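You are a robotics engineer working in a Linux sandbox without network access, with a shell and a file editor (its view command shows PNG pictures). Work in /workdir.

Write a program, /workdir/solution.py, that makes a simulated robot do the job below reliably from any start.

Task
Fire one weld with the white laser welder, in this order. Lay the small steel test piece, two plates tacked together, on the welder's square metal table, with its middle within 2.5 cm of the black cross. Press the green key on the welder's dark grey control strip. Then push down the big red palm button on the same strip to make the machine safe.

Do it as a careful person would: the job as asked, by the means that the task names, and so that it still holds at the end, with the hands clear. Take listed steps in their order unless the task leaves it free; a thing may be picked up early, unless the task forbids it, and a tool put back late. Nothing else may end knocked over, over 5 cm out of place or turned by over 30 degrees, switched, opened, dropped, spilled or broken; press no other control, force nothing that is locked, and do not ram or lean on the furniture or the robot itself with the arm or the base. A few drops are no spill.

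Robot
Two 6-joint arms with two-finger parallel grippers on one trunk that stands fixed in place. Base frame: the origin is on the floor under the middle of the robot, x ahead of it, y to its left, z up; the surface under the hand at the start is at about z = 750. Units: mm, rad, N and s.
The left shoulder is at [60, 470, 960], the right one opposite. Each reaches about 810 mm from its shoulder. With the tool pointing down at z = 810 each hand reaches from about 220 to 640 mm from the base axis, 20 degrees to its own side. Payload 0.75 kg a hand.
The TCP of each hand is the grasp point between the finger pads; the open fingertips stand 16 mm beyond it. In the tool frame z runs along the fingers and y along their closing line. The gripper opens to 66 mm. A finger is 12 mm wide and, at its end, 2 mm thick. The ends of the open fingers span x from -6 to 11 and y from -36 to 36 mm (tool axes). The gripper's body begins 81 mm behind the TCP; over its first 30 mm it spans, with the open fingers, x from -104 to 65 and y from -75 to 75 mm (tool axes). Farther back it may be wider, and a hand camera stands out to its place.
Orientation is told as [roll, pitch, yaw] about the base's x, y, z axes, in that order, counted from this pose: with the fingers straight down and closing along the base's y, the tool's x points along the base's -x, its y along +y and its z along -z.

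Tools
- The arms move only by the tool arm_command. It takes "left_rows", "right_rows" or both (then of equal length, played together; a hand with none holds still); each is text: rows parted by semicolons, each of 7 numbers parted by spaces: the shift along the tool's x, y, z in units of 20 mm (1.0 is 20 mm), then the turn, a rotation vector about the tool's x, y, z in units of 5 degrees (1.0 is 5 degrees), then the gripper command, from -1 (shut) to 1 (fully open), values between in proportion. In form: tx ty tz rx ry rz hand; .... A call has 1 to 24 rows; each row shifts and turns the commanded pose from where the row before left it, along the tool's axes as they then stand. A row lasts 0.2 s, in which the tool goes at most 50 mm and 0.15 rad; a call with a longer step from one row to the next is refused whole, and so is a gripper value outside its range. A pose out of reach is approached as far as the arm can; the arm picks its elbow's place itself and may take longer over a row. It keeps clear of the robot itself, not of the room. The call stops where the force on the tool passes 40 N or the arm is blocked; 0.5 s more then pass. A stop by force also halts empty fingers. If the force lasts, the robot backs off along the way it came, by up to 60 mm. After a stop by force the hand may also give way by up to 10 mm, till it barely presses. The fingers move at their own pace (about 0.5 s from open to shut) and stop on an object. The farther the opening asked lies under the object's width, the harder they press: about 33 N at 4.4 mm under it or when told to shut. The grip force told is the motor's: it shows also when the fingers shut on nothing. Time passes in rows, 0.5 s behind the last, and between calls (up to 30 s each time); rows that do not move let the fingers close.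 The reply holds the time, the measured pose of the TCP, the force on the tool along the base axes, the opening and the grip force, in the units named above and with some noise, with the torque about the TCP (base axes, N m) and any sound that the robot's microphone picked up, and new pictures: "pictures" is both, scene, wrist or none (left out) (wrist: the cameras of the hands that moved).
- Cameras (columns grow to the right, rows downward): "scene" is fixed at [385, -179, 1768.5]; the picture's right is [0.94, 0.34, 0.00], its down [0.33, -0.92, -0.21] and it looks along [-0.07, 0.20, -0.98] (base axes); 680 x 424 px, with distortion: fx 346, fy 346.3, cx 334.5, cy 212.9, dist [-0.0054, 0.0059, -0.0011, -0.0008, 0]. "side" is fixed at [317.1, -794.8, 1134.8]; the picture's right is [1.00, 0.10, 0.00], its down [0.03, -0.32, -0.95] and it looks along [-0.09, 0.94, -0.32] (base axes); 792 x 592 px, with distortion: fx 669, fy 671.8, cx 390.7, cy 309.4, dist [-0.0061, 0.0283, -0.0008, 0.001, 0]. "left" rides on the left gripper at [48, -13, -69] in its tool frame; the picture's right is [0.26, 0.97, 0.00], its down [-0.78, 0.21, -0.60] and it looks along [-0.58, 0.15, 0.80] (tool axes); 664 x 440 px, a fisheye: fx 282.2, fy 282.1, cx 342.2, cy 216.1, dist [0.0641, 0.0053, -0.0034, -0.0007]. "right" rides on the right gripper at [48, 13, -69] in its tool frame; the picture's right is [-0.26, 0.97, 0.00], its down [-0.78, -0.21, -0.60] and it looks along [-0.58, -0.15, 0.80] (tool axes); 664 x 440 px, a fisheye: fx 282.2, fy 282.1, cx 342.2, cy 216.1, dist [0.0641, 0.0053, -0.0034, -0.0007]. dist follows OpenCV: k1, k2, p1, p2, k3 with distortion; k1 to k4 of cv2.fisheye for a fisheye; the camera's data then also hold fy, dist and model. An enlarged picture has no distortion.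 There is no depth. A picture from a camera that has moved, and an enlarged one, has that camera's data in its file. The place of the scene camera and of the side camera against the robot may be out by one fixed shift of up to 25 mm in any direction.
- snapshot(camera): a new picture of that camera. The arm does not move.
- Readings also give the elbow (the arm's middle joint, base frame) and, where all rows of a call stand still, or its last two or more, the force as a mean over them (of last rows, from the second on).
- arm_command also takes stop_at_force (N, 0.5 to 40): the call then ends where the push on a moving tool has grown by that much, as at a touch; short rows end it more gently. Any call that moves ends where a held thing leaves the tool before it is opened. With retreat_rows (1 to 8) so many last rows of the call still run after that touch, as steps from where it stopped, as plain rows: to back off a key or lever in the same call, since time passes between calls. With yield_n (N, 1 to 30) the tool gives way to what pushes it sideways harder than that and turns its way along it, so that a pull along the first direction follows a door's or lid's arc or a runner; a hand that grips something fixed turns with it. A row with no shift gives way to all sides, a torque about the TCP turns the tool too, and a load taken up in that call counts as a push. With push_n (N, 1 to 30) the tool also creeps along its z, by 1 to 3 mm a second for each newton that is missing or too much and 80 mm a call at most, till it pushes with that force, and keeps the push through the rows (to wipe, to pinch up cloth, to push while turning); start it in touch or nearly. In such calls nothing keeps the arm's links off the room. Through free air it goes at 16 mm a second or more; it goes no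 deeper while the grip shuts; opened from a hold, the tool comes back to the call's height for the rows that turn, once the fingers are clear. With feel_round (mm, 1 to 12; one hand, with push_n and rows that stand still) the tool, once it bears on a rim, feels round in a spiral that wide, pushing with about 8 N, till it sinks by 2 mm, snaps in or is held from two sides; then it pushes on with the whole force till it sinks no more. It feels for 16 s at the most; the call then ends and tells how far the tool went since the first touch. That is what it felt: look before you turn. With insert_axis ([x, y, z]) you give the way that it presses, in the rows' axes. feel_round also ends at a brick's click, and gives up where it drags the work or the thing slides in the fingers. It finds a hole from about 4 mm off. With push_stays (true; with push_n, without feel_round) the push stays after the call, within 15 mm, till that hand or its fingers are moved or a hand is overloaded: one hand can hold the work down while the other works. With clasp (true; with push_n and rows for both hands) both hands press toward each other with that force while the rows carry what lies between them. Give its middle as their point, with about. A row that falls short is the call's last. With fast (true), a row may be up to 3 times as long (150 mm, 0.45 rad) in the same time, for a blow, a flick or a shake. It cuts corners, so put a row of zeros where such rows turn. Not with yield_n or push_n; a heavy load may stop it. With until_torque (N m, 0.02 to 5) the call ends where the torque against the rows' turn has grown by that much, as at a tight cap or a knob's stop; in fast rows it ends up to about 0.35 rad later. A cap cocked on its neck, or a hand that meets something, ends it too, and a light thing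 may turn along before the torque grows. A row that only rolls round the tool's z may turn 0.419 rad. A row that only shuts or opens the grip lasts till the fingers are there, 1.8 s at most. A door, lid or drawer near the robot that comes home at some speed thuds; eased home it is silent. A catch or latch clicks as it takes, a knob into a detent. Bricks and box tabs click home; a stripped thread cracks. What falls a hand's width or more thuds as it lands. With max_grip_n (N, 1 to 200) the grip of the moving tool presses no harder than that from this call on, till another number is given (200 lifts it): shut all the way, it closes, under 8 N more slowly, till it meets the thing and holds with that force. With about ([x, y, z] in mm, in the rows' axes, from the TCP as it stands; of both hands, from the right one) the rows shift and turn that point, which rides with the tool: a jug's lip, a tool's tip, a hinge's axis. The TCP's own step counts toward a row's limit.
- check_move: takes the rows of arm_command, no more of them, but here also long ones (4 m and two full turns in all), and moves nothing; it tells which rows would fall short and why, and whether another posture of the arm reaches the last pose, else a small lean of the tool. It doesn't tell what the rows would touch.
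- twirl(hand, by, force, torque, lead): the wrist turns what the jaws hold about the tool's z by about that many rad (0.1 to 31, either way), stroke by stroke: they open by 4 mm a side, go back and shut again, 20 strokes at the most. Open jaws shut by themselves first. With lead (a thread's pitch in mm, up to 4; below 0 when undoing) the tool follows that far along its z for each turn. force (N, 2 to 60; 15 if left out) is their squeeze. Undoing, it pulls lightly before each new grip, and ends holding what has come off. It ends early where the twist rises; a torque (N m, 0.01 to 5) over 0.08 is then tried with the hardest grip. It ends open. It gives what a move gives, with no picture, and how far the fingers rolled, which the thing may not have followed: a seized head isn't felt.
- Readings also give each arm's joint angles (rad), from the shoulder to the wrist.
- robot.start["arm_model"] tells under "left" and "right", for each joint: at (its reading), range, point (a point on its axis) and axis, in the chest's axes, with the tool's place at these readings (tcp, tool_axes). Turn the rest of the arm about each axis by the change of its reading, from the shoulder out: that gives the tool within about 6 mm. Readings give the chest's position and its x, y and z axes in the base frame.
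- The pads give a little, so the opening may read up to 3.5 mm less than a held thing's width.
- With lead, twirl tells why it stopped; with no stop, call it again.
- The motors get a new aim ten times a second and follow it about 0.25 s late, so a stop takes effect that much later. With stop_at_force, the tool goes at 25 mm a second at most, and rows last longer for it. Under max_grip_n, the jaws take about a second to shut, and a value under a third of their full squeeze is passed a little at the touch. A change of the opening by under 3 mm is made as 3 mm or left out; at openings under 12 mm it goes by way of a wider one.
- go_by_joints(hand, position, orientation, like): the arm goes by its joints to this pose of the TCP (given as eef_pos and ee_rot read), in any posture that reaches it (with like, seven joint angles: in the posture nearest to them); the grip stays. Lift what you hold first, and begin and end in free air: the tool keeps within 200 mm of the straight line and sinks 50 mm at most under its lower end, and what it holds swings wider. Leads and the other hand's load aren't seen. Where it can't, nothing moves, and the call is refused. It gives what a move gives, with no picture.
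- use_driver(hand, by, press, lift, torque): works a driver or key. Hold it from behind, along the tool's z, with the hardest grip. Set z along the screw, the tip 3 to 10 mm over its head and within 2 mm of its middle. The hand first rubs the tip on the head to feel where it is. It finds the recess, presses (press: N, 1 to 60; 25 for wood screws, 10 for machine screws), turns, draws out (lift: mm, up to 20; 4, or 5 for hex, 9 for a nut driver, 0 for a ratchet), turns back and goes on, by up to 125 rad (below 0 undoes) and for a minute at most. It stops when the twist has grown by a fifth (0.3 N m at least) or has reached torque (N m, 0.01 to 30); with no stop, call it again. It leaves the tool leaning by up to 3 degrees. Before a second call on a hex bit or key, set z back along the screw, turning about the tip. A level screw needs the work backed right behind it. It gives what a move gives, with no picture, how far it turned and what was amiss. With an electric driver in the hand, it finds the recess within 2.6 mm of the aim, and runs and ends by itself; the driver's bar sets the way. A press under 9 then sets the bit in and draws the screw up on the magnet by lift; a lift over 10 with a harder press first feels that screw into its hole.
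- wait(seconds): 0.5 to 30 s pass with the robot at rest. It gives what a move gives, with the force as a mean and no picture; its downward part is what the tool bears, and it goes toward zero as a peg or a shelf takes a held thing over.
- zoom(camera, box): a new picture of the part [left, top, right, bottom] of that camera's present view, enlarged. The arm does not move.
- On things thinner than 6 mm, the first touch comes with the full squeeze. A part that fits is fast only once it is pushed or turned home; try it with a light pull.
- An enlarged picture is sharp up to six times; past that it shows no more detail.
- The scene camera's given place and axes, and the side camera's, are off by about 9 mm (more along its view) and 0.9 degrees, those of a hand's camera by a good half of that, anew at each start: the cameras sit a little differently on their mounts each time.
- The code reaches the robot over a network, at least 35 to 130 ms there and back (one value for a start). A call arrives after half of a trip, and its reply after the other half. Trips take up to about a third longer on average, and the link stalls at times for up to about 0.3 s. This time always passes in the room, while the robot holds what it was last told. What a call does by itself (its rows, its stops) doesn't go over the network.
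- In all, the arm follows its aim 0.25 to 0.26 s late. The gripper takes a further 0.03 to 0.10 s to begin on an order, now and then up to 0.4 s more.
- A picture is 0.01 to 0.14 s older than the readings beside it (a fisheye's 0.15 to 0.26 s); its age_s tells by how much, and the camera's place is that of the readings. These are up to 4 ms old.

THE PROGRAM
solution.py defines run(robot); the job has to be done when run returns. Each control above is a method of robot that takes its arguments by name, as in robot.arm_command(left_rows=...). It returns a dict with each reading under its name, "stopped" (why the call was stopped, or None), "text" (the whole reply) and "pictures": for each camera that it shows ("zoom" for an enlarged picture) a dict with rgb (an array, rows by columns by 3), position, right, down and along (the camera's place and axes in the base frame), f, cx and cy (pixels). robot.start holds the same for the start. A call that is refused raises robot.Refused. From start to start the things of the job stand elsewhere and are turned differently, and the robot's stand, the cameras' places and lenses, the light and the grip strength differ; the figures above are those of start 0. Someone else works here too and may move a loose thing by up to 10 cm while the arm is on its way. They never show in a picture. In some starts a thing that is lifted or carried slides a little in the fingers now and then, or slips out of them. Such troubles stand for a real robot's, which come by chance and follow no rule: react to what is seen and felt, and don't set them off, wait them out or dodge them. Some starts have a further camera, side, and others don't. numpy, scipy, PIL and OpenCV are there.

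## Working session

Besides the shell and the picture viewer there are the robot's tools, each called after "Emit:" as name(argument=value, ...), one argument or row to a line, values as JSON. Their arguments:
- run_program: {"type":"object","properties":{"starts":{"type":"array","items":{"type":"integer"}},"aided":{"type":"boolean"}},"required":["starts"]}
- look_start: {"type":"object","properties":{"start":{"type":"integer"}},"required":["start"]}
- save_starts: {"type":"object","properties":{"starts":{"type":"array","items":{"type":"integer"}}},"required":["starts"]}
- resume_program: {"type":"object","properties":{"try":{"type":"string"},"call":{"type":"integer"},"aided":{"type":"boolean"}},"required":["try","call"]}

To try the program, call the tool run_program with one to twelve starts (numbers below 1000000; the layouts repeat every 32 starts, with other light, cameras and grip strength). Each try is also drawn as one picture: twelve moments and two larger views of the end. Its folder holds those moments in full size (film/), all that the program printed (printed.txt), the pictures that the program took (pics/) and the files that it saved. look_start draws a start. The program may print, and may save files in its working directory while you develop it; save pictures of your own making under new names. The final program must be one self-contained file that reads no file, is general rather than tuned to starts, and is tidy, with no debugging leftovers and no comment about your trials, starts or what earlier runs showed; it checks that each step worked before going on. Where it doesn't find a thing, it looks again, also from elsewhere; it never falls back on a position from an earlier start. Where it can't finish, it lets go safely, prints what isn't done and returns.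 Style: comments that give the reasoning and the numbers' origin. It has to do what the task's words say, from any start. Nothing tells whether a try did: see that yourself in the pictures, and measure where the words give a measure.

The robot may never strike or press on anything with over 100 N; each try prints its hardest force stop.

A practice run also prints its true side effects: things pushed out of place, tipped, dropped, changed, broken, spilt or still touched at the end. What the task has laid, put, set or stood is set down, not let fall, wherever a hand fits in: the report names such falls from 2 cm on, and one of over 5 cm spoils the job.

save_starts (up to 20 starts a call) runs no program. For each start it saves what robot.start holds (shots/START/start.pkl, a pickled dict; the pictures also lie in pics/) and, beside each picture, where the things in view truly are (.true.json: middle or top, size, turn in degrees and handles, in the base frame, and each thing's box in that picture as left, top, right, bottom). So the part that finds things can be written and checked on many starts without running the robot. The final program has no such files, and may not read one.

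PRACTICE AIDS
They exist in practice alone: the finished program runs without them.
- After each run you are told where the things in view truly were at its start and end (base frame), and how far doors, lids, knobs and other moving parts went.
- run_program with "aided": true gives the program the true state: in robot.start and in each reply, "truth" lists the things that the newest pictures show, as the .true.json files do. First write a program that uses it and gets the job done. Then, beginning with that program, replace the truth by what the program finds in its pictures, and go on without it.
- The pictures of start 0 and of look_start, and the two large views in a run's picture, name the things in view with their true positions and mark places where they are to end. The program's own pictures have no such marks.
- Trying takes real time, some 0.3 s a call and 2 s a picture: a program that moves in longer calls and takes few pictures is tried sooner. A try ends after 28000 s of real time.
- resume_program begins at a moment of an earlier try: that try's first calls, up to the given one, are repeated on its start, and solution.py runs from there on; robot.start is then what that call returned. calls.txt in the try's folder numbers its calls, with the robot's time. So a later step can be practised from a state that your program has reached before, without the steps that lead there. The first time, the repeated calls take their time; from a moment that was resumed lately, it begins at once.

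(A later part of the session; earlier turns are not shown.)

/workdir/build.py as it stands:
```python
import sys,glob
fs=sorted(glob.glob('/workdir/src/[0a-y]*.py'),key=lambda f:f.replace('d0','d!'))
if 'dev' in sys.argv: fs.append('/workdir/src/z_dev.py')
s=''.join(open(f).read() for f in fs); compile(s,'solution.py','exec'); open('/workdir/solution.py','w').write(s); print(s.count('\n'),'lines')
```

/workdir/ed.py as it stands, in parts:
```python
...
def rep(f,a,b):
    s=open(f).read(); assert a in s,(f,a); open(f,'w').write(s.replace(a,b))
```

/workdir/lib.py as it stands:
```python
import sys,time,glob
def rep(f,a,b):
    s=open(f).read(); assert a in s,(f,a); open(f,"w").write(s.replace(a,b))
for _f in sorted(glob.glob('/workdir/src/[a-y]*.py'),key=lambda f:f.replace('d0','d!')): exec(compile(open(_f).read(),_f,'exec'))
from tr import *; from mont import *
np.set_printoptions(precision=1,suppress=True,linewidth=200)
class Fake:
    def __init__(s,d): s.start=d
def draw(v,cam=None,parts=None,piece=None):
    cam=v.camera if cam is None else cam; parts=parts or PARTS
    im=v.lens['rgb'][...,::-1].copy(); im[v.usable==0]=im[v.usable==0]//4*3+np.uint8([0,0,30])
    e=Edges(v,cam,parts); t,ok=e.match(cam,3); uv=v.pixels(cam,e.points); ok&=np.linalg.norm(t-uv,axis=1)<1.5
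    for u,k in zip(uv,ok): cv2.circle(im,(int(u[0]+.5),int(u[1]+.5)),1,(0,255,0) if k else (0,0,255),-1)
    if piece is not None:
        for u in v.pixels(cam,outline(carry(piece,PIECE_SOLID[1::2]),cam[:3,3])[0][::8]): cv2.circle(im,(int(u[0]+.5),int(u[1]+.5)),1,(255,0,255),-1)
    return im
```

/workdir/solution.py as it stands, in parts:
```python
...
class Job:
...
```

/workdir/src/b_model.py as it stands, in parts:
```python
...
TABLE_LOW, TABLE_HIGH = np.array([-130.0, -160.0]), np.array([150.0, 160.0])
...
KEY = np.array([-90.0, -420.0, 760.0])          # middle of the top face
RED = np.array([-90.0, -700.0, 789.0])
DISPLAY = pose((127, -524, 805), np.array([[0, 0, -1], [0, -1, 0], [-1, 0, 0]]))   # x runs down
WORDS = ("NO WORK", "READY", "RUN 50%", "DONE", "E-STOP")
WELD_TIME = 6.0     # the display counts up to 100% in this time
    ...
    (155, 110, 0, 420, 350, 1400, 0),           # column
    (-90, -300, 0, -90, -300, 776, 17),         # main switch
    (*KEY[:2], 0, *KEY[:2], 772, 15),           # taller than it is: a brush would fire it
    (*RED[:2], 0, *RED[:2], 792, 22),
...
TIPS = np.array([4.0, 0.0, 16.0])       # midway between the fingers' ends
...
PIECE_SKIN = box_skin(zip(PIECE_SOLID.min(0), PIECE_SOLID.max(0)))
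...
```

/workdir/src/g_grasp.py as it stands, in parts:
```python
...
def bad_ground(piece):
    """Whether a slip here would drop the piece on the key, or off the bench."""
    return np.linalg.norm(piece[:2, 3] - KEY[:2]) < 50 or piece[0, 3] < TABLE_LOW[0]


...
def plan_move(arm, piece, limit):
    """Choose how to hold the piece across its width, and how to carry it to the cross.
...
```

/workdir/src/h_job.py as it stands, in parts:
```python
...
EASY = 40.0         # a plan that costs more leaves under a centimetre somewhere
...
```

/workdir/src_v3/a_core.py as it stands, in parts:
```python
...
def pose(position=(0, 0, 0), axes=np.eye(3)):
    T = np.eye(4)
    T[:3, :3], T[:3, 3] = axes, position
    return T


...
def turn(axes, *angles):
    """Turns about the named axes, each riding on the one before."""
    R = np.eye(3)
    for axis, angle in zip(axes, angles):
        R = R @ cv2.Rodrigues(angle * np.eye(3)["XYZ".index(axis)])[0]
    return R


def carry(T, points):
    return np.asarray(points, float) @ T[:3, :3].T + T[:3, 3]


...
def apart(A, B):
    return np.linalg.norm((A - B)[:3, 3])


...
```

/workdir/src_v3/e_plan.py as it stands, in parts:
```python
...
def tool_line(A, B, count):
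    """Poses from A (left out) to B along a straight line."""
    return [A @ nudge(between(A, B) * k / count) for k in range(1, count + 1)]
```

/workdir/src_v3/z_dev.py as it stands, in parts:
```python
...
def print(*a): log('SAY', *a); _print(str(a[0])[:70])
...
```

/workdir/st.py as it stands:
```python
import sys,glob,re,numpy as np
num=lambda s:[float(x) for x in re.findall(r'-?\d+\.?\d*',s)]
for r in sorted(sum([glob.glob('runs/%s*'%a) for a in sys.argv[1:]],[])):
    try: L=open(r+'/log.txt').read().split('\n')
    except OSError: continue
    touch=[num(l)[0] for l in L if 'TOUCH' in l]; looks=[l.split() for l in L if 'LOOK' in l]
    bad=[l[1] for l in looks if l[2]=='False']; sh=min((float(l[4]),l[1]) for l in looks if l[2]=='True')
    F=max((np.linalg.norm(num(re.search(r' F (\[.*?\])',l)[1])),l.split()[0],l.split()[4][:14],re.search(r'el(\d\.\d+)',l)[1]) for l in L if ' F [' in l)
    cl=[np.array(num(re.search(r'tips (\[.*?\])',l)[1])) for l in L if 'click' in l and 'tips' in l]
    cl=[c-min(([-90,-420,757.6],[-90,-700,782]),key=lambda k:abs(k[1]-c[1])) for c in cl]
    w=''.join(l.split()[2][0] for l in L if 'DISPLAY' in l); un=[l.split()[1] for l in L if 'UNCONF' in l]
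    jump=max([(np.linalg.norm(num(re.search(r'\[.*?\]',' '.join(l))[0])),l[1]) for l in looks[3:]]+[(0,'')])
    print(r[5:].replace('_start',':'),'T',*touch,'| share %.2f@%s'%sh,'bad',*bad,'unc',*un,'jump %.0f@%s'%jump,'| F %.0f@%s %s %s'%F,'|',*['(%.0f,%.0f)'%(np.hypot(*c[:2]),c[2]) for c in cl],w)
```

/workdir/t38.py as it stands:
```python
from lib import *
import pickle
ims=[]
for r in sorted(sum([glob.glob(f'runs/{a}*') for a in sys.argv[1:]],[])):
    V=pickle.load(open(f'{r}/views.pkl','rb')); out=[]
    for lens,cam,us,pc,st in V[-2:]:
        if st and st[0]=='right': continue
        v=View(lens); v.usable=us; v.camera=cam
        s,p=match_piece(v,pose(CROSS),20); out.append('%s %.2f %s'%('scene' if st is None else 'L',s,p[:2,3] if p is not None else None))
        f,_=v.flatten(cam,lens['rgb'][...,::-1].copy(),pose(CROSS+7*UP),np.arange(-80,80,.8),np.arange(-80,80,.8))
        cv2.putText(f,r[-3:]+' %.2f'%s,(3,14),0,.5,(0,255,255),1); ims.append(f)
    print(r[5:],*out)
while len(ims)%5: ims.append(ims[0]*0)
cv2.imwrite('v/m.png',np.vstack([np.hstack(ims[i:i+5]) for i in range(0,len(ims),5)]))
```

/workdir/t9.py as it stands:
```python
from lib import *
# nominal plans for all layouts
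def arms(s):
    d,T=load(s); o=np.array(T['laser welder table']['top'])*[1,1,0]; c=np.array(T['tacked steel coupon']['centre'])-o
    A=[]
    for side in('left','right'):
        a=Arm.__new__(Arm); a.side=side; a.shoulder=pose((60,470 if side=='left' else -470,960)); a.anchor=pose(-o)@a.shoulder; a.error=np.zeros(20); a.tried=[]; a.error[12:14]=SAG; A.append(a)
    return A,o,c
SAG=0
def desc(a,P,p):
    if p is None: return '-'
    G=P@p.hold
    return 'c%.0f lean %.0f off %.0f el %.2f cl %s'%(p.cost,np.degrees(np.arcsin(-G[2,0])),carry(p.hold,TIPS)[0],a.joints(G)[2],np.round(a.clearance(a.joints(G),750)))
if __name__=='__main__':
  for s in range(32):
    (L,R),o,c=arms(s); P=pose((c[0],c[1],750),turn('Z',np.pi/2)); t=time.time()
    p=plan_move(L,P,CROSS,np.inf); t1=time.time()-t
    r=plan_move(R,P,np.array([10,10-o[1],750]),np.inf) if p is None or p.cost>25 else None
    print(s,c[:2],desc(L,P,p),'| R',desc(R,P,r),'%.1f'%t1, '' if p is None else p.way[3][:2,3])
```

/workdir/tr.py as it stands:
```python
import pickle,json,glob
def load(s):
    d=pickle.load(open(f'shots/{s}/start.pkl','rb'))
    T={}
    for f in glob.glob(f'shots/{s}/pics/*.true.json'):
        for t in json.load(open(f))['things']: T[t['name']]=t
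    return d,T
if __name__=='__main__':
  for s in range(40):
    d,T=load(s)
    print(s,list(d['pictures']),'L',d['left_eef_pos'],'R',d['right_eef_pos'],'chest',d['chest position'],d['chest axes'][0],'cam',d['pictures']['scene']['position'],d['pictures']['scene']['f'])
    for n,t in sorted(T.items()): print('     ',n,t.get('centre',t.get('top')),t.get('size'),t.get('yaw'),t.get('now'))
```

Emit:
run_program(
  starts=[344,345,346,347,348,349,350,351,362,363,368,370],
)

```text
start 344: the program ran to its end; ended at 182 s after 86 calls; force stops 0; side effects: none; picture: runs/032_start344/film.png
truly, at the start (base frame, mm): tacked steel coupon middle [444.0, 165.0, 754.0], turned -90.0 degrees; laser welder table top [420.0, 400.0, 790.0], turned -90.0 degrees; laser welder weld key middle [330.0, -20.0, 756.0], slid to -0.0 (shut 0.0, open 4.0); laser welder emergency stop middle [330.0, -300.0, 774.0], slid to 0.0 (shut 0.0, open 8.0); laser welder main switch middle [330.0, 100.0, 761.0], turned to 90.0 degrees (shut 0.0, open 90.0)
truly, at the end (base frame, mm): tacked steel coupon middle [417.0, 400.0, 794.0], turned -91.0 degrees; laser welder table top [420.0, 400.0, 790.0], turned -90.0 degrees; laser welder weld key middle [330.0, -20.0, 756.0], slid to -0.0 (shut 0.0, open 4.0); laser welder emergency stop middle [330.0, -300.0, 766.0], slid to 8.0 (shut 0.0, open 8.0); laser welder main switch middle [330.0, 100.0, 761.0], turned to 90.0 degrees (shut 0.0, open 90.0); scanner turntable power switch middle [287.0, -592.0, 742.0], turned to -0.0 degrees (shut 0.0, open 50.0); scanner turntable platter middle [420.0, -680.0, 782.0], turned to 0.0 degrees (shut 0.0, open 360.0)
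truly, parts that move: laser welder weld key slides from 0 (shut) to 4 (open) mm: -0 at the start, -0 to 4 on the way, -0 at the end; laser welder emergency stop slides from 0 (shut) to 8 (open) mm: 0 at the start, 0 to 8 on the way, 8 at the end; laser welder main switch turns from 0 (shut) to 90 (open) degrees: 90 at the start, 90 to 90 on the way, 90 at the end; scanner turntable power switch turns from 0 (shut) to 50 (open) degrees: -0 at the start, -0 to -0 on the way, -0 at the end; scanner turntable platter turns from 0 (shut) to 360 (open) degrees: 0 at the start, 0 to 0 on the way, 0 at the end
Trying again: the piece is not where it was
Done: the piece lies on the cross, one weld is fired, the machine is s

start 345: the program ran to its end; ended at 155 s after 83 calls; force stops 0; side effects: none; picture: runs/032_start345/film.png
truly, at the start (base frame, mm): tacked steel coupon middle [431.0, 86.0, 754.0], turned -90.0 degrees; laser welder table top [470.0, 350.0, 790.0], turned -90.0 degrees; laser welder weld key middle [380.0, -70.0, 756.0], slid to -0.0 (shut 0.0, open 4.0); laser welder emergency stop middle [380.0, -350.0, 774.0], slid to 0.0 (shut 0.0, open 8.0); laser welder main switch middle [380.0, 50.0, 761.0], turned to 90.0 degrees (shut 0.0, open 90.0)
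truly, at the end (base frame, mm): tacked steel coupon middle [477.0, 353.0, 794.0], turned -61.0 degrees; laser welder table top [470.0, 350.0, 790.0], turned -90.0 degrees; laser welder weld key middle [380.0, -70.0, 756.0], slid to -0.0 (shut 0.0, open 4.0); laser welder emergency stop middle [380.0, -350.0, 766.0], slid to 8.0 (shut 0.0, open 8.0); scanner turntable power switch middle [337.0, -642.0, 742.0], turned to -0.0 degrees (shut 0.0, open 50.0); laser welder main switch middle [380.0, 50.0, 761.0], turned to 90.0 degrees (shut 0.0, open 90.0); scanner turntable platter middle [470.0, -730.0, 782.0], turned to 0.0 degrees (shut 0.0, open 360.0)
truly, parts that move: laser welder weld key slides from 0 (shut) to 4 (open) mm: -0 at the start, -0 to 4 on the way, -0 at the end; laser welder emergency stop slides from 0 (shut) to 8 (open) mm: 0 at the start, 0 to 8 on the way, 8 at the end; laser welder main switch turns from 0 (shut) to 90 (open) degrees: 90 at the start, 90 to 90 on the way, 90 at the end; scanner turntable power switch turns from 0 (shut) to 50 (open) degrees: -0 at the start, -0 to -0 on the way, -0 at the end; scanner turntable platter turns from 0 (shut) to 360 (open) degrees: 0 at the start, 0 to 0 on the way, 0 at the end
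Done: the piece lies on the cross, one weld is fired, the machine is s

start 346: the program ran to its end; ended at 157 s after 79 calls; force stops 0; side effects: none; picture: runs/032_start346/film.png
truly, at the start (base frame, mm): tacked steel coupon middle [387.0, 70.0, 754.0], turned -90.0 degrees; laser welder table top [420.0, 400.0, 790.0], turned -90.0 degrees; laser welder weld key middle [330.0, -20.0, 756.0], slid to -0.0 (shut 0.0, open 4.0); laser welder emergency stop middle [330.0, -300.0, 774.0], slid to 0.0 (shut 0.0, open 8.0); laser welder main switch middle [330.0, 100.0, 761.0], turned to 90.0 degrees (shut 0.0, open 90.0)
truly, at the end (base frame, mm): tacked steel coupon middle [417.0, 401.0, 794.0], turned -121.0 degrees; laser welder table top [420.0, 400.0, 790.0], turned -90.0 degrees; laser welder weld key middle [330.0, -20.0, 756.0], slid to -0.0 (shut 0.0, open 4.0); laser welder emergency stop middle [330.0, -300.0, 766.0], slid to 8.0 (shut 0.0, open 8.0); laser welder main switch middle [330.0, 100.0, 761.0], turned to 90.0 degrees (shut 0.0, open 90.0); scanner turntable power switch middle [287.0, -592.0, 742.0], turned to -0.0 degrees (shut 0.0, open 50.0); scanner turntable platter middle [420.0, -680.0, 782.0], turned to 0.0 degrees (shut 0.0, open 360.0)
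truly, parts that move: laser welder weld key slides from 0 (shut) to 4 (open) mm: -0 at the start, -0 to 4 on the way, -0 at the end; laser welder emergency stop slides from 0 (shut) to 8 (open) mm: 0 at the start, 0 to 8 on the way, 8 at the end; laser welder main switch turns from 0 (shut) to 90 (open) degrees: 90 at the start, 90 to 90 on the way, 90 at the end; scanner turntable power switch turns from 0 (shut) to 50 (open) degrees: -0 at the start, -0 to -0 on the way, -0 at the end; scanner turntable platter turns from 0 (shut) to 360 (open) degrees: 0 at the start, 0 to 0 on the way, 0 at the end
Done: the piece lies on the cross, one weld is fired, the machine is s

start 347: the program ran to its end; ended at 156 s after 82 calls; force stops 0; side effects: none; picture: runs/032_start347/film.png
truly, at the start (base frame, mm): tacked steel coupon middle [355.0, 149.0, 754.0], turned -90.0 degrees; laser welder table top [420.0, 350.0, 790.0], turned -90.0 degrees; laser welder weld key middle [330.0, -70.0, 756.0], slid to -0.0 (shut 0.0, open 4.0); laser welder emergency stop middle [330.0, -350.0, 774.0], slid to 0.0 (shut 0.0, open 8.0); laser welder main switch middle [330.0, 50.0, 761.0], turned to 90.0 degrees (shut 0.0, open 90.0)
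truly, at the end (base frame, mm): tacked steel coupon middle [419.0, 348.0, 794.0], turned -100.0 degrees; laser welder table top [420.0, 350.0, 790.0], turned -90.0 degrees; laser welder weld key middle [330.0, -70.0, 756.0], slid to -0.0 (shut 0.0, open 4.0); laser welder emergency stop middle [330.0, -350.0, 766.0], slid to 8.0 (shut 0.0, open 8.0); laser welder main switch middle [330.0, 50.0, 761.0], turned to 90.0 degrees (shut 0.0, open 90.0); scanner turntable power switch middle [287.0, -642.0, 742.0], turned to -0.0 degrees (shut 0.0, open 50.0); scanner turntable platter middle [420.0, -730.0, 782.0], turned to 0.0 degrees (shut 0.0, open 360.0)
truly, parts that move: laser welder weld key slides from 0 (shut) to 4 (open) mm: -0 at the start, -0 to 4 on the way, -0 at the end; laser welder emergency stop slides from 0 (shut) to 8 (open) mm: 0 at the start, 0 to 8 on the way, 8 at the end; laser welder main switch turns from 0 (shut) to 90 (open) degrees: 90 at the start, 90 to 90 on the way, 90 at the end; scanner turntable power switch turns from 0 (shut) to 50 (open) degrees: -0 at the start, -0 to -0 on the way, -0 at the end; scanner turntable platter turns from 0 (shut) to 360 (open) degrees: 0 at the start, 0 to 0 on the way, 0 at the end
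Done: the piece lies on the cross, one weld is fired, the machine is s

start 348: the program ran to its end; ended at 214 s after 99 calls; force stops 0; side effects: none; picture: runs/032_start348/film.png
truly, at the start (base frame, mm): tacked steel coupon middle [571.0, 137.0, 754.0], turned -90.0 degrees; laser welder table top [420.0, 350.0, 790.0], turned -90.0 degrees; laser welder weld key middle [330.0, -70.0, 756.0], slid to -0.0 (shut 0.0, open 4.0); laser welder emergency stop middle [330.0, -350.0, 774.0], slid to 0.0 (shut 0.0, open 8.0); laser welder main switch middle [330.0, 50.0, 761.0], turned to 90.0 degrees (shut 0.0, open 90.0)
truly, at the end (base frame, mm): tacked steel coupon middle [421.0, 349.0, 794.0], turned -62.0 degrees; laser welder table top [420.0, 350.0, 790.0], turned -90.0 degrees; laser welder weld key middle [330.0, -70.0, 756.0], slid to -0.0 (shut 0.0, open 4.0); laser welder emergency stop middle [330.0, -350.0, 766.0], slid to 8.0 (shut 0.0, open 8.0); laser welder main switch middle [330.0, 50.0, 761.0], turned to 90.0 degrees (shut 0.0, open 90.0); scanner turntable power switch middle [287.0, -642.0, 742.0], turned to -0.0 degrees (shut 0.0, open 50.0); scanner turntable platter middle [420.0, -730.0, 782.0], turned to 0.0 degrees (shut 0.0, open 360.0)
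truly, parts that move: laser welder weld key slides from 0 (shut) to 4 (open) mm: -0 at the start, -0 to 4 on the way, -0 at the end; laser welder emergency stop slides from 0 (shut) to 8 (open) mm: 0 at the start, 0 to 8 on the way, 8 at the end; laser welder main switch turns from 0 (shut) to 90 (open) degrees: 90 at the start, 90 to 90 on the way, 90 at the end; scanner turntable power switch turns from 0 (shut) to 50 (open) degrees: -0 at the start, -0 to -0 on the way, -0 at the end; scanner turntable platter turns from 0 (shut) to 360 (open) degrees: 0 at the start, 0 to 0 on the way, 0 at the end
Done: the piece lies on the cross, one weld is fired, the machine is s

start 349: the program ran to its end; ended at 151 s after 78 calls; force stops 0; side effects: none; picture: runs/032_start349/film.png
truly, at the start (base frame, mm): tacked steel coupon middle [378.0, 83.0, 754.0], turned -90.0 degrees; laser welder table top [470.0, 300.0, 790.0], turned -90.0 degrees; laser welder weld key middle [380.0, -120.0, 756.0], slid to -0.0 (shut 0.0, open 4.0); laser welder emergency stop middle [380.0, -400.0, 774.0], slid to 0.0 (shut 0.0, open 8.0); laser welder main switch middle [380.0, 0.0, 761.0], turned to 90.0 degrees (shut 0.0, open 90.0)
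truly, at the end (base frame, mm): tacked steel coupon middle [474.0, 301.0, 794.0], turned -61.0 degrees; laser welder table top [470.0, 300.0, 790.0], turned -90.0 degrees; laser welder weld key middle [380.0, -120.0, 756.0], slid to -0.0 (shut 0.0, open 4.0); laser welder emergency stop middle [380.0, -400.0, 766.0], slid to 8.0 (shut 0.0, open 8.0); scanner turntable power switch middle [337.0, -692.0, 742.0], turned to -0.0 degrees (shut 0.0, open 50.0); laser welder main switch middle [380.0, 0.0, 761.0], turned to 90.0 degrees (shut 0.0, open 90.0); scanner turntable platter middle [470.0, -780.0, 782.0], turned to 0.0 degrees (shut 0.0, open 360.0)
truly, parts that move: laser welder weld key slides from 0 (shut) to 4 (open) mm: -0 at the start, -0 to 4 on the way, -0 at the end; laser welder emergency stop slides from 0 (shut) to 8 (open) mm: 0 at the start, 0 to 8 on the way, 8 at the end; laser welder main switch turns from 0 (shut) to 90 (open) degrees: 90 at the start, 90 to 90 on the way, 90 at the end; scanner turntable power switch turns from 0 (shut) to 50 (open) degrees: -0 at the start, -0 to -0 on the way, -0 at the end; scanner turntable platter turns from 0 (shut) to 360 (open) degrees: 0 at the start, 0 to 0 on the way, 0 at the end
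Done: the piece lies on the cross, one weld is fired, the machine is s

start 350: the program ran to its end; ended at 225 s after 111 calls; force stops 0; side effects: none; picture: runs/032_start350/film.png
truly, at the start (base frame, mm): tacked steel coupon middle [494.0, -55.0, 754.0], turned -90.0 degrees; laser welder table top [420.0, 300.0, 790.0], turned -90.0 degrees; laser welder weld key middle [330.0, -120.0, 756.0], slid to -0.0 (shut 0.0, open 4.0); laser welder emergency stop middle [330.0, -400.0, 774.0], slid to 0.0 (shut 0.0, open 8.0); laser welder main switch middle [330.0, 0.0, 761.0], turned to 90.0 degrees (shut 0.0, open 90.0)
truly, at the end (base frame, mm): tacked steel coupon middle [425.0, 301.0, 794.0], turned -49.0 degrees; laser welder table top [420.0, 300.0, 790.0], turned -90.0 degrees; laser welder weld key middle [330.0, -120.0, 756.0], slid to -0.0 (shut 0.0, open 4.0); laser welder emergency stop middle [330.0, -400.0, 766.0], slid to 8.0 (shut 0.0, open 8.0); scanner turntable power switch middle [287.0, -692.0, 742.0], turned to -0.0 degrees (shut 0.0, open 50.0); laser welder main switch middle [330.0, 0.0, 761.0], turned to 90.0 degrees (shut 0.0, open 90.0); scanner turntable platter middle [420.0, -780.0, 782.0], turned to 0.0 degrees (shut 0.0, open 360.0)
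truly, parts that move: laser welder weld key slides from 0 (shut) to 4 (open) mm: -0 at the start, -0 to 4 on the way, -0 at the end; laser welder emergency stop slides from 0 (shut) to 8 (open) mm: 0 at the start, 0 to 8 on the way, 8 at the end; laser welder main switch turns from 0 (shut) to 90 (open) degrees: 90 at the start, 90 to 90 on the way, 90 at the end; scanner turntable power switch turns from 0 (shut) to 50 (open) degrees: -0 at the start, -0 to -0 on the way, -0 at the end; scanner turntable platter turns from 0 (shut) to 360 (open) degrees: 0 at the start, 0 to 0 on the way, 0 at the end
Trying again: stopped in row 16 (left hand): the held thing left the t
Trying again: stopped in row 6 (left hand): the held thing left the to
Done: the piece lies on the cross, one weld is fired, the machine is s

start 351: the program ran to its end; ended at 221 s after 101 calls; force stops 0; side effects: none; picture: runs/032_start351/film.png
truly, at the start (base frame, mm): tacked steel coupon middle [442.0, -17.0, 754.0], turned -90.0 degrees; laser welder table top [370.0, 350.0, 790.0], turned -90.0 degrees; laser welder weld key middle [280.0, -70.0, 756.0], slid to -0.0 (shut 0.0, open 4.0); laser welder emergency stop middle [280.0, -350.0, 774.0], slid to 0.0 (shut 0.0, open 8.0); laser welder main switch middle [280.0, 50.0, 761.0], turned to 90.0 degrees (shut 0.0, open 90.0); scanner turntable power switch middle [237.0, -642.0, 742.0], turned to -0.0 degrees (shut 0.0, open 50.0)
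truly, at the end (base frame, mm): tacked steel coupon middle [374.0, 349.0, 794.0], turned -57.0 degrees; laser welder table top [370.0, 350.0, 790.0], turned -90.0 degrees; laser welder weld key middle [280.0, -70.0, 756.0], slid to -0.0 (shut 0.0, open 4.0); laser welder emergency stop middle [280.0, -350.0, 766.0], slid to 8.0 (shut 0.0, open 8.0); laser welder main switch middle [280.0, 50.0, 761.0], turned to 90.0 degrees (shut 0.0, open 90.0); scanner turntable power switch middle [237.0, -642.0, 742.0], turned to -0.0 degrees (shut 0.0, open 50.0); scanner turntable platter middle [370.0, -730.0, 782.0], turned to 0.0 degrees (shut 0.0, open 360.0)
truly, parts that move: laser welder weld key slides from 0 (shut) to 4 (open) mm: -0 at the start, -0 to 4 on the way, -0 at the end; laser welder emergency stop slides from 0 (shut) to 8 (open) mm: 0 at the start, 0 to 8 on the way, 8 at the end; laser welder main switch turns from 0 (shut) to 90 (open) degrees: 90 at the start, 90 to 90 on the way, 90 at the end; scanner turntable power switch turns from 0 (shut) to 50 (open) degrees: -0 at the start, -0 to -0 on the way, -0 at the end; scanner turntable platter turns from 0 (shut) to 360 (open) degrees: 0 at the start, 0 to 0 on the way, 0 at the end
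Done: the piece lies on the cross, one weld is fired, the machine is s

start 362: the program ran to its end; ended at 168 s after 83 calls; force stops 0; side effects: none; picture: runs/032_start362/film.png
truly, at the start (base frame, mm): tacked steel coupon middle [377.0, 19.0, 754.0], turned -90.0 degrees; laser welder table top [370.0, 400.0, 790.0], turned -90.0 degrees; laser welder weld key middle [280.0, -20.0, 756.0], slid to -0.0 (shut 0.0, open 4.0); laser welder emergency stop middle [280.0, -300.0, 774.0], slid to 0.0 (shut 0.0, open 8.0); laser welder main switch middle [280.0, 100.0, 761.0], turned to 90.0 degrees (shut 0.0, open 90.0)
truly, at the end (base frame, mm): tacked steel coupon middle [374.0, 401.0, 794.0], turned -61.0 degrees; laser welder table top [370.0, 400.0, 790.0], turned -90.0 degrees; laser welder weld key middle [280.0, -20.0, 756.0], slid to -0.0 (shut 0.0, open 4.0); laser welder emergency stop middle [280.0, -300.0, 766.0], slid to 8.0 (shut 0.0, open 8.0); laser welder main switch middle [280.0, 100.0, 761.0], turned to 90.0 degrees (shut 0.0, open 90.0); scanner turntable power switch middle [237.0, -592.0, 742.0], turned to -0.0 degrees (shut 0.0, open 50.0); scanner turntable platter middle [370.0, -680.0, 782.0], turned to 0.0 degrees (shut 0.0, open 360.0)
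truly, parts that move: laser welder weld key slides from 0 (shut) to 4 (open) mm: -0 at the start, -0 to 4 on the way, -0 at the end; laser welder emergency stop slides from 0 (shut) to 8 (open) mm: 0 at the start, 0 to 8 on the way, 8 at the end; laser welder main switch turns from 0 (shut) to 90 (open) degrees: 90 at the start, 90 to 90 on the way, 90 at the end; scanner turntable power switch turns from 0 (shut) to 50 (open) degrees: -0 at the start, -0 to -0 on the way, -0 at the end; scanner turntable platter turns from 0 (shut) to 360 (open) degrees: 0 at the start, 0 to 0 on the way, 0 at the end
Done: the piece lies on the cross, one weld is fired, the machine is s

start 363: the program ran to its end; ended at 256 s after 117 calls; force stops 0; side effects: none; picture: runs/032_start363/film.png
truly, at the start (base frame, mm): tacked steel coupon middle [470.0, -57.0, 754.0], turned -90.0 degrees; laser welder table top [370.0, 300.0, 790.0], turned -90.0 degrees; laser welder weld key middle [280.0, -120.0, 756.0], slid to -0.0 (shut 0.0, open 4.0); laser welder emergency stop middle [280.0, -400.0, 774.0], slid to 0.0 (shut 0.0, open 8.0); laser welder main switch middle [280.0, 0.0, 761.0], turned to 90.0 degrees (shut 0.0, open 90.0)
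truly, at the end (base frame, mm): tacked steel coupon middle [380.0, 296.0, 794.0], turned -43.0 degrees; laser welder table top [370.0, 300.0, 790.0], turned -90.0 degrees; laser welder weld key middle [280.0, -120.0, 756.0], slid to -0.0 (shut 0.0, open 4.0); laser welder emergency stop middle [280.0, -400.0, 766.0], slid to 8.0 (shut 0.0, open 8.0); scanner turntable power switch middle [237.0, -692.0, 742.0], turned to -0.0 degrees (shut 0.0, open 50.0); laser welder main switch middle [280.0, 0.0, 761.0], turned to 90.0 degrees (shut 0.0, open 90.0)
truly, parts that move: laser welder weld key slides from 0 (shut) to 4 (open) mm: -0 at the start, -0 to 4 on the way, -0 at the end; laser welder emergency stop slides from 0 (shut) to 8 (open) mm: 0 at the start, 0 to 8 on the way, 8 at the end; laser welder main switch turns from 0 (shut) to 90 (open) degrees: 90 at the start, 90 to 90 on the way, 90 at the end; scanner turntable power switch turns from 0 (shut) to 50 (open) degrees: -0 at the start, -0 to -0 on the way, -0 at the end; scanner turntable platter turns from 0 (shut) to 360 (open) degrees: 0 at the start, 0 to 0 on the way, 0 at the end
Trying again: stopped in row 7 (left hand): the held thing left the to
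Done: the piece lies on the cross, one weld is fired, the machine is s

start 368: the program ran to its end; ended at 193 s after 92 calls; force stops 0; side effects: none; picture: runs/032_start368/film.png
truly, at the start (base frame, mm): tacked steel coupon middle [476.0, 64.0, 754.0], turned -90.0 degrees; laser welder table top [420.0, 400.0, 790.0], turned -90.0 degrees; laser welder weld key middle [330.0, -20.0, 756.0], slid to -0.0 (shut 0.0, open 4.0); laser welder emergency stop middle [330.0, -300.0, 774.0], slid to 0.0 (shut 0.0, open 8.0); laser welder main switch middle [330.0, 100.0, 761.0], turned to 90.0 degrees (shut 0.0, open 90.0)
truly, at the end (base frame, mm): tacked steel coupon middle [420.0, 400.0, 794.0], turned -116.0 degrees; laser welder table top [420.0, 400.0, 790.0], turned -90.0 degrees; laser welder weld key middle [330.0, -20.0, 756.0], slid to -0.0 (shut 0.0, open 4.0); laser welder emergency stop middle [330.0, -300.0, 766.0], slid to 8.0 (shut 0.0, open 8.0); laser welder main switch middle [330.0, 100.0, 761.0], turned to 90.0 degrees (shut 0.0, open 90.0); scanner turntable power switch middle [287.0, -592.0, 742.0], turned to -0.0 degrees (shut 0.0, open 50.0); scanner turntable platter middle [420.0, -680.0, 782.0], turned to 0.0 degrees (shut 0.0, open 360.0)
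truly, parts that move: laser welder weld key slides from 0 (shut) to 4 (open) mm: -0 at the start, -0 to 4 on the way, -0 at the end; laser welder emergency stop slides from 0 (shut) to 8 (open) mm: 0 at the start, 0 to 8 on the way, 8 at the end; laser welder main switch turns from 0 (shut) to 90 (open) degrees: 90 at the start, 90 to 90 on the way, 90 at the end; scanner turntable power switch turns from 0 (shut) to 50 (open) degrees: -0 at the start, -0 to -0 on the way, -0 at the end; scanner turntable platter turns from 0 (shut) to 360 (open) degrees: 0 at the start, 0 to 0 on the way, 0 at the end
Trying again: the piece is not where it was
Done: the piece lies on the cross, one weld is fired, the machine is s

start 370: the program ran to its end; ended at 155 s after 75 calls; force stops 0; side effects: none; picture: runs/032_start370/film.png
truly, at the start (base frame, mm): tacked steel coupon middle [413.0, 108.0, 754.0], turned -90.0 degrees; laser welder table top [520.0, 350.0, 790.0], turned -90.0 degrees; laser welder weld key middle [430.0, -70.0, 756.0], slid to -0.0 (shut 0.0, open 4.0); laser welder emergency stop middle [430.0, -350.0, 774.0], slid to 0.0 (shut 0.0, open 8.0); laser welder main switch middle [430.0, 50.0, 761.0], turned to 90.0 degrees (shut 0.0, open 90.0)
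truly, at the end (base frame, mm): tacked steel coupon middle [520.0, 346.0, 794.0], turned -110.0 degrees; laser welder table top [520.0, 350.0, 790.0], turned -90.0 degrees; laser welder weld key middle [430.0, -70.0, 756.0], slid to -0.0 (shut 0.0, open 4.0); laser welder emergency stop middle [430.0, -350.0, 766.0], slid to 8.0 (shut 0.0, open 8.0); scanner turntable power switch middle [387.0, -642.0, 742.0], turned to -0.0 degrees (shut 0.0, open 50.0); laser welder main switch middle [430.0, 50.0, 761.0], turned to 90.0 degrees (shut 0.0, open 90.0); scanner turntable platter middle [520.0, -730.0, 782.0], turned to 0.0 degrees (shut 0.0, open 360.0)
truly, parts that move: laser welder weld key slides from 0 (shut) to 4 (open) mm: -0 at the start, -0 to 4 on the way, -0 at the end; laser welder emergency stop slides from 0 (shut) to 8 (open) mm: 0 at the start, 0 to 8 on the way, 8 at the end; laser welder main switch turns from 0 (shut) to 90 (open) degrees: 90 at the start, 90 to 90 on the way, 90 at the end; scanner turntable power switch turns from 0 (shut) to 50 (open) degrees: -0 at the start, -0 to -0 on the way, -0 at the end; scanner turntable platter turns from 0 (shut) to 360 (open) degrees: 0 at the start, 0 to 0 on the way, 0 at the end
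Done: the piece lies on the cross, one weld is fired, the machine is s
```

```bash
cd /workdir && python3 st.py 032; python3 t38.py 032
```

```text
032:344 T 2.9 7.1 | share 0.66@14 bad unc 5 6 jump 5@15 | F 26@5 follow<travel 0.95 | (2,-0) (2,-2) RDDE
032:345 T 1.7 1.6 | share 0.66@6 bad unc jump 6@4 | F 26@14 creep<touch_do 1.57 | (1,-1) (1,-1) RDDE
032:346 T -0.1 0.4 | share 0.63@6 bad unc jump 6@4 | F 38@18 follow<glide 0.80 | (2,-0) (3,-1) RDDE
032:347 T 2.7 2.5 | share 0.71@6 bad unc jump 3@8 | F 19@59 look<display 1.46 | (1,0) (1,-2) RDDE
032:348 T 1.0 -0.6 0.8 | share 0.68@10 bad unc jump 6@4 | F 30@5 follow<travel 0.91 | (4,-1) (3,-3) RDDE
032:349 T 2.5 2.7 | share 0.73@17 bad unc jump 4@4 | F 23@73 bear<press 2.21 | (3,1) (3,-2) RDDE
032:350 T 1.0 1.7 0.8 4.6 | share 0.54@15 bad unc 5 15 jump 3@17 | F 34@18 follow<glide 0.83 | (3,-0) (1,0) RDDE
032:351 T 1.6 0.7 2.2 | share 0.62@10 bad unc jump 4@4 | F 26@10 set_grip<come_ 0.97 | (3,-0) (1,-2) RDDE
032:362 T 1.3 7.2 | share 0.72@6 bad unc jump 4@8 | F 22@49 creep<trim 1.35 | (1,0) (1,0) RDDE
032:363 T 0.3 1.2 -0.3 3.6 | share 0.56@14 bad unc jump 6@4 | F 29@11 creep<trim 0.75 | (2,0) (2,-2) RDDE
032:368 T 1.1 1.2 | share 0.74@13 bad unc 5 6 jump 10@4 | F 29@23 creep<trim 1.02 | (3,0) (3,-1) RDDE
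032:370 T 1.5 6.9 | share 0.57@6 bad unc jump 4@6 | F 30@6 look<recheck 0.83 | (2,0) (4,-3) RDDE
032_start344 L 0.49 [-2.6  1.9]
032_start345 L 0.61 [8.3 3.1]
032_start346 L 0.51 [-2.3  2.7]
032_start347 L 0.63 [ 0.3 -0.4]
032_start348 L 0.50 [ 3.6 -0.4]
032_start349 L 0.54 [6.1 3. ]
032_start350 L 0.58 [6.  1.3]
032_start351 L 0.53 [ 6.6 -1.2]
032_start362 L 0.51 [3.8 1. ]
032_start363 L 0.64 [12.  -4.2]
032_start368 L 0.58 [1.4 1.4]
032_start370 L 0.55 [-0.8 -2. ]
```

```bash
cd /workdir && for r in 032_start363 032_start350; do echo == $r; grep "SAY\|PIECE\|PLAN\|UNCONF\|TOUCH\|held thing\|SLIDE\|match" runs/$r/log.txt | sed "s/lead.*//; s/  */ /g" | uniq | cut -c1-100 | awk '!/match/ || $3>0.4' | tail -22 | head -20; done; grep -A22 "LOOK 14 " runs/032_start363/log.txt | sed "s/lead \[[^]]*\]//; s/  */ /g" | cut -c1-110 | head -18
```

```text
== 032_start363
 match 5 0.76 (([ 100.6, -357.7, 750. ]), 90.9)
 TOUCH 0.3 miss [0.3 0.2] [-0.6 0.2 -0.4]
 match 6 0.79 (([ 27.6, -287. , 750. ]), 87.5)
 match scene 0.62 (([ 29.4, -288.7, 750. ]), 87.5)
 PIECE (([ 27.6, -287. , 750. ]), 87.5)
 PLAN left cost 21.7 lean -24.0 z [-0. -0.4 -0.9] off 0.0 spin 30.0 via [-60. 0.] el 1.31 [22. 56.]
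 match 8 0.77 (([ 29.3, -286.7, 750. ]), 87.7)
 match 9 0.72 (([ 27.8, -287.2, 750. ]), 87.9)
 TOUCH 1.2 miss [0.2 0.3] [ 0.1 -0.1 -0.3]
42 t 112.0 l follow<glide tips [ -31.6 -288.7 780. ] 
SAY Trying again: stopped in row 7 (left hand): the held thing left the tool; the commanded pose is 
 match 10 0.54 (([ -2., -286., 750.]), 87.0)
 PIECE (([ -2., -286., 750.]), 87.0)
 PLAN left cost 20.6 lean 32.0 z [-0. -0.5 -0.8] off 0.0 spin 50.0 via [0. 0.] el 1.52 [24. 30.]
 match 12 0.73 (([ -1. , -286.3, 750. ]), 85.9)
 match 13 0.56 (([ -1.9, -284.9, 750. ]), 85.2)
 TOUCH -0.3 miss [-0.4 -1. ] [-0.1 -0.2 -0.3]
 TOUCH 3.6 miss [ 2.2 -0.2] [-0.5 -0.3 0.3]
 match 15 0.61 (([ 10.2, -3.2, 790. ]), 134.3)
 match 17 0.59 (([ 9.5, -3.9, 790. ]), 134.7)
== 032_start350
SAY Trying again: stopped in row 16 (left hand): the held thing left the tool; the commanded pose is
 match scene 0.75 (([ 16.5, -290.9, 750. ]), 94.7)
 match scene 0.44 (([-75., 51., 790.]), 133.2)
 PIECE (([ 16.5, -290.9, 750. ]), 94.7)
 PLAN left cost 14.1 lean -24.0 z [ 0. -0.4 -0.9] off 0.0 spin 30.0 via [-48.2 -35.8] el 1.25 [22. 4
 match 9 0.74 (([ 15.2, -292. , 750. ]), 94.5)
 match 10 0.71 (([ 16.6, -290.5, 750. ]), 94.5)
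 TOUCH 1.7 miss [ 0.8 -0. ] [-0.2 0.3 -0.2]
38 t 85.4 l follow<glide tips [ -31.3 -326.1 778.3] 
SAY Trying again: stopped in row 6 (left hand): the held thing left the tool; the commanded pose is 
 match 11 0.57 (([ -9.4, -307.3, 750. ]), 91.4)
 PIECE (([ -9.4, -307.3, 750. ]), 91.4)
 PLAN left cost 19.0 lean 36.0 z [ 0. -0.6 -0.8] off 0.0 spin 40.0 via [ 0. -0.] el 1.39 [35. 19.]
 match 13 0.65 (([ -9.4, -306.9, 750. ]), 93.7)
 match 14 0.50 (([ -10.8, -306.9, 750. ]), 93.7)
 TOUCH 0.8 miss [ 1. -0.7] [-0.3 -0.7 -0.1]
 UNCONFIRMED 15
 TOUCH 4.6 miss [3.4 1.2] [-0.4 -0.2 -0.1]
 match 16 0.61 (([ 4.8, 1.2, 790. ]), 130.2)
 match 18 0.61 (([ 4.8, 1.2, 790. ]), 130.2)
 LOOK 14 True 77 0.56 [-1.9 1.7 0.3] [-0.1 -0. -0. ] tips [ 0.6 1.4 819.7]
 match 14 0.39 (([ -3.5, 1.8, 816.7]), 134.7)
64 t 160.4 l creep<touch_down tips [ 6.7 -2.7 810.9] F [-10.6, 3.0, 4.2] w 49.6 el2.40 
65 t 161.5 l creep<touch_down tips [ 7.3 -1.3 805.3] F [1.1, -0.5, 3.1] w 49.6 el2.41 
66 t 162.5 l creep<touch_down tips [ 6.8 -1.5 800.7] F [1.9, -1.6, 2.0] w 49.6 el2.41 
67 t 163.5 l creep<touch_down tips [ 5.5 -2.5 798.4] F [2.5, 0.1, 1.6] w 49.6 el2.41 
68 t 164.5 l creep<touch_down tips [ 6.7 -3. 796.8] F [-11.7, 3.8, 4.7] w 49.6 el2.41 
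69 t 165.5 l creep<touch_down tips [ 8.8 -2.4 796.7] F [-0.6, -1.5, 7.3] w 49.6 el2.41 
70 t 166.5 l bear<touch_down tips [ 8.6 -2.2 796.5] F [6.4, -1.0, 7.2] w 49.6 el2.41 
71 t 167.5 l bear<touch_down tips [ 8.4 -2.2 796.3] F [-2.9, 1.7, 0.1] w 49.6 el2.41 
 TOUCH 3.6 miss [ 2.2 -0.2] [-0.5 -0.3 0.3]
72 t 169.3 l set_grip<pick_and_place tips [ 7.7 -2. 796.1] F [-2.3, 1.4, -1.6] w 65.8 el2.41 
73 t 171.5 l follow<glide tips [ 6.6 -1.5 823.2] F [-0.5, -0.5, -7.6] w 65.8 el2.40 
74 t 173.3 l follow<glide tips [-50.6 1.1 818.3] F [12.5, -4.2, -5.2] w 65.8 el2.58 
75 t 178.9 l follow<park tips [-200. -0.7 934.9] F [4.1, -2.5, -6.2] w 65.8 el2.42 
76 t 180.2 l follow<park tips [-199.7 8.4 935.4] F [1.4, -3.6, -6.3] w 65.8 el2.42 
77 t 181.2 l look<recheck tips [-199.7 8.4 935.4] F [1.7, -3.8, -6.2] w 65.8 el2.42 
 LOOK 15 True 126 0.86 [0.1 0.2 0.1] [-0. -0.1 0.1] tips [-199.5 8.7 935.4]
```

```bash
cd /workdir && cat t21.py; cat t11.py | head -40
```

```text
from t9 import *
O0=OBSTACLES.copy(); B0=LINK_BALLS.copy()
for s in range(int(sys.argv[1]),32,2):
    (L,R),o,c=arms(s); P=pose((c[0],c[1],750),turn('Z',np.pi/2)); t=time.time()
    OBSTACLES[:]=O0; LINK_BALLS[:]=B0
    p=plan_move(L,P,EASY); t=time.time()-t
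    if p is None: print(s,None); continue
    poses=[T for A,B in zip(p.way,p.way[1:]) for T in tool_line(A,B,int(apart(A,B)/10+1))]
    Q=[L.joints(T@p.hold) for T in poses]
    r=[min(L.clearance(q,750)[0] for q in Q)]
    OBSTACLES[4]=(-35,-35,1040,35,35,1170,0); r.append(min(L.clearance(q,750)[0] for q in Q))
    OBSTACLES[:]=O0; LINK_BALLS[:4,1]=(45,55,63,50); r.append(min(L.clearance(q,750)[0] for q in Q))
    print(s,o[:2],c[:2].round(),'c%.0f'%p.cost,np.round(r),'%.1fs'%t,flush=True)
from t9 import *
rng=np.random.default_rng(int(sys.argv[1])); N=int(sys.argv[2]); res=[]
for n in range(N):
    s=rng.integers(32); (L,R),o,c=arms(s)
    while 1:
        a=rng.random()*6.283; P=pose((c[0],c[1],750),turn('Z',np.pi/2+rng.normal()*float(sys.argv[3]))); P[:2,3]+=rng.uniform(55,100)*np.array([np.cos(a),np.sin(a)])
        if gaps(carry(P,PIECE_SKIN)+[0,0,1],STANDING).min()>2 and P[0,3]>-135: break
    t=time.time(); st=P[:2,3].copy(); yaw=np.degrees(np.arctan2(P[1,0],P[0,0]))%180; h=[]; ok=False
    for k in range(6):
        p=plan_move(L,P,EASY)
        if p: h.append('G%.0f'%p.cost); ok=True; break
        ps=[p for a in(L,R) if (p:=plan_slide(a,P))]
        if ps:
            p=min(ps,key=lambda p:p.cost+15*(p.arm is R)); h.append('%s%.0f(el%.2f)'%(p.arm.side[0],p.cost,p.arm.joints(P@p.hold)[2])); P=p.way[-1]; continue
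        p=plan_move(L,P,np.inf)
        if p: h.append('H%.0f'%p.cost); ok=True
        break
    res.append(ok)
    if not ok or len(h)>2 or any(x[0] in 'rH' or (x[0]=='l' and int(x[1:x.index('(')])>30) for x in h): print(s,o[:2],st.round(),'yaw %.0f'%yaw,'dL %.0f'%np.hypot(*(st+o[:2]-[60,470])),h,'' if ok else 'FAIL','%.0fs'%(time.time()-t),flush=True)
print(sum(res),'of',N)
```

```bash
cd /workdir && cat > t40.py <<'EOF'
from t9 import *
import lib
bg0=lib.bad_ground
def bg1(p): return bg0(p) or np.linalg.norm(p[:2,3]-(-90,-300))<50
for s in range(int(sys.argv[1]),32,2):
    (L,R),o,c=arms(s); P=pose((c[0],c[1],750),turn('Z',np.pi/2)); out=[]
    for bg in (bg0,bg1):
        lib.bad_ground=bg
        p=plan_move(L,P,EASY)
        if p is None: out.append('none'); continue
        poses=[T for A,B in zip(p.way,p.way[1:]) for T in tool_line(A,B,int(apart(A,B)/10+.99))]
        over=np.mean([np.linalg.norm(carry(T,PIECE_SKIN)[:,:2]-(-90,-300),axis=1).min()<17 for T in poses])
        out.append('c%.0f over %.2f lean %.0f off %.0f'%(p.cost,over,np.degrees(np.arcsin(-(P@p.hold)[2,0])),carry(p.hold,TIPS)[0]))
    if out[0]!='none' and 'over 0.00' not in out[0]: print(s,o[:2],c[:2].round(),*out,sep=' | ',flush=True)
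EOF
export OMP_NUM_THREADS=1; (python3 t40.py 0 > o0.txt & python3 t40.py 1 > o1.txt; wait); cat o0.txt o1.txt
```

```text
16 | [420. 400.] | [  56. -336.] | c18 over 0.03 lean -24 off 0 | c20 over 0.00 lean -24 off 0
19 | [470. 350.] | [  37. -283.] | c20 over 0.11 lean -24 off 0 | c21 over 0.00 lean -24 off 0
```

```bash
cd /workdir && python3 - <<'EOF'
from ed import *
rep('src/b_model.py','''RED = np.array([-90.0, -700.0, 789.0])
''','''RED = np.array([-90.0, -700.0, 789.0])
MAIN_SWITCH = np.array([-90.0, -300.0, 776.0])
''')
rep('src/b_model.py','''    (-90, -300, 0, -90, -300, 776, 17),         # main switch
''','''    (*MAIN_SWITCH[:2], 0, *MAIN_SWITCH, 17),
''')
rep('src/g_grasp.py','''    """Whether a slip here would drop the piece on the key, or off the bench."""
    return np.linalg.norm(piece[:2, 3] - KEY[:2]) < 50 or piece[0, 3] < TABLE_LOW[0]
''','''    """Whether the piece hangs over a control or over the bench's edge."""
    return (any(np.linalg.norm(piece[:2, 3] - top[:2]) < 50 for top in (KEY, MAIN_SWITCH))
            or piece[0, 3] < TABLE_LOW[0])
''')
EOF
python3 build.py; awk 'length>100' solution.py; python3 - <<'EOF'
import ast,re,collections
s=open('/workdir/solution.py').read(); t=ast.parse(s)
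words=collections.Counter([n.id for n in ast.walk(t) if isinstance(n,ast.Name) and isinstance(n.ctx,ast.Load)]+[n.attr for n in ast.walk(t) if isinstance(n,ast.Attribute) and isinstance(n.ctx,ast.Load)])
defs={n.name for n in ast.walk(t) if isinstance(n,(ast.FunctionDef,ast.ClassDef))}|{n.id for n in ast.walk(t) if isinstance(n,ast.Name) and isinstance(n.ctx,ast.Store)}|{n.attr for n in ast.walk(t) if isinstance(n,ast.Attribute) and isinstance(n.ctx,ast.Store)}
print('unused',[d for d in defs if not words[d]])
for f in ast.walk(t):
    if isinstance(f,ast.FunctionDef):
        st={n.id for n in ast.walk(f) if isinstance(n,ast.Name) and isinstance(n.ctx,ast.Store)}|{a.arg for a in f.args.args}
        ld={n.id for n in ast.walk(f) if isinstance(n,ast.Name) and isinstance(n.ctx,ast.Load)}
        if st-ld-{'_'}: print(f.name,st-ld)
EOF
grep -n "truth\|open(\|trial\|earlier\|imwrite\|pickle" solution.py
export OMP_NUM_THREADS=1; (timeout 550 python3 t11.py 71 40 .2 > o0.txt & timeout 550 python3 t11.py 72 40 .2 > o1.txt; wait); cat o0.txt o1.txt
```

```text
1328 lines
unused ['__init__', '_', 'run']
934:    """A cost for each earlier attempt with much the same pose. It is small, since one
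5 [370. 300.] [ 199. -249.] yaw 99 dL 659 ['l9(el1.09)', 'l4(el1.03)', 'G22']  17s
12 [420. 300.] [ 233. -267.] yaw 84 dL 737 ['l36(el0.78)', 'l6(el1.01)', 'G23']  14s
40 of 40
30 [420. 300.] [  57. -434.] yaw 79 dL 734 ['r2(el1.38)', 'G22']  15s
30 [420. 300.] [  75. -453.] yaw 98 dL 760 ['r5(el1.48)', 'G11']  9s
12 [420. 300.] [ 183. -180.] yaw 88 dL 646 ['l40(el1.00)', 'l6(el0.95)', 'G26']  25s
40 of 40
```

```bash
cd /workdir && cat > exp_late.py <<'EOF'

_pp0, _d0, _k0 = Job.pick_and_place, Job.display, Job.keep_piece
def _pp(s, plan):
    if getattr(s, 'once', 0): return _pp0(s, plan)
    _pp0(s, plan._replace(way=plan.way[:-3] + [pose((-30, -70, 0)) @ T for T in plan.way[-3:]]))
    s.once = 1; s.piece = plan.way[-1]
def _d(s):
    w = _d0(s)
    if s.once == 1: s.once = 2; return 'READY'
    return w
def _k(s):
    if 'red button' in s.clicked: s.piece = None
    return _k0(s)
Job.pick_and_place, Job.display, Job.keep_piece = _pp, _d, _k
EOF
python3 build.py dev && cat exp_late.py >> solution.py
```

```text
1414 lines
```

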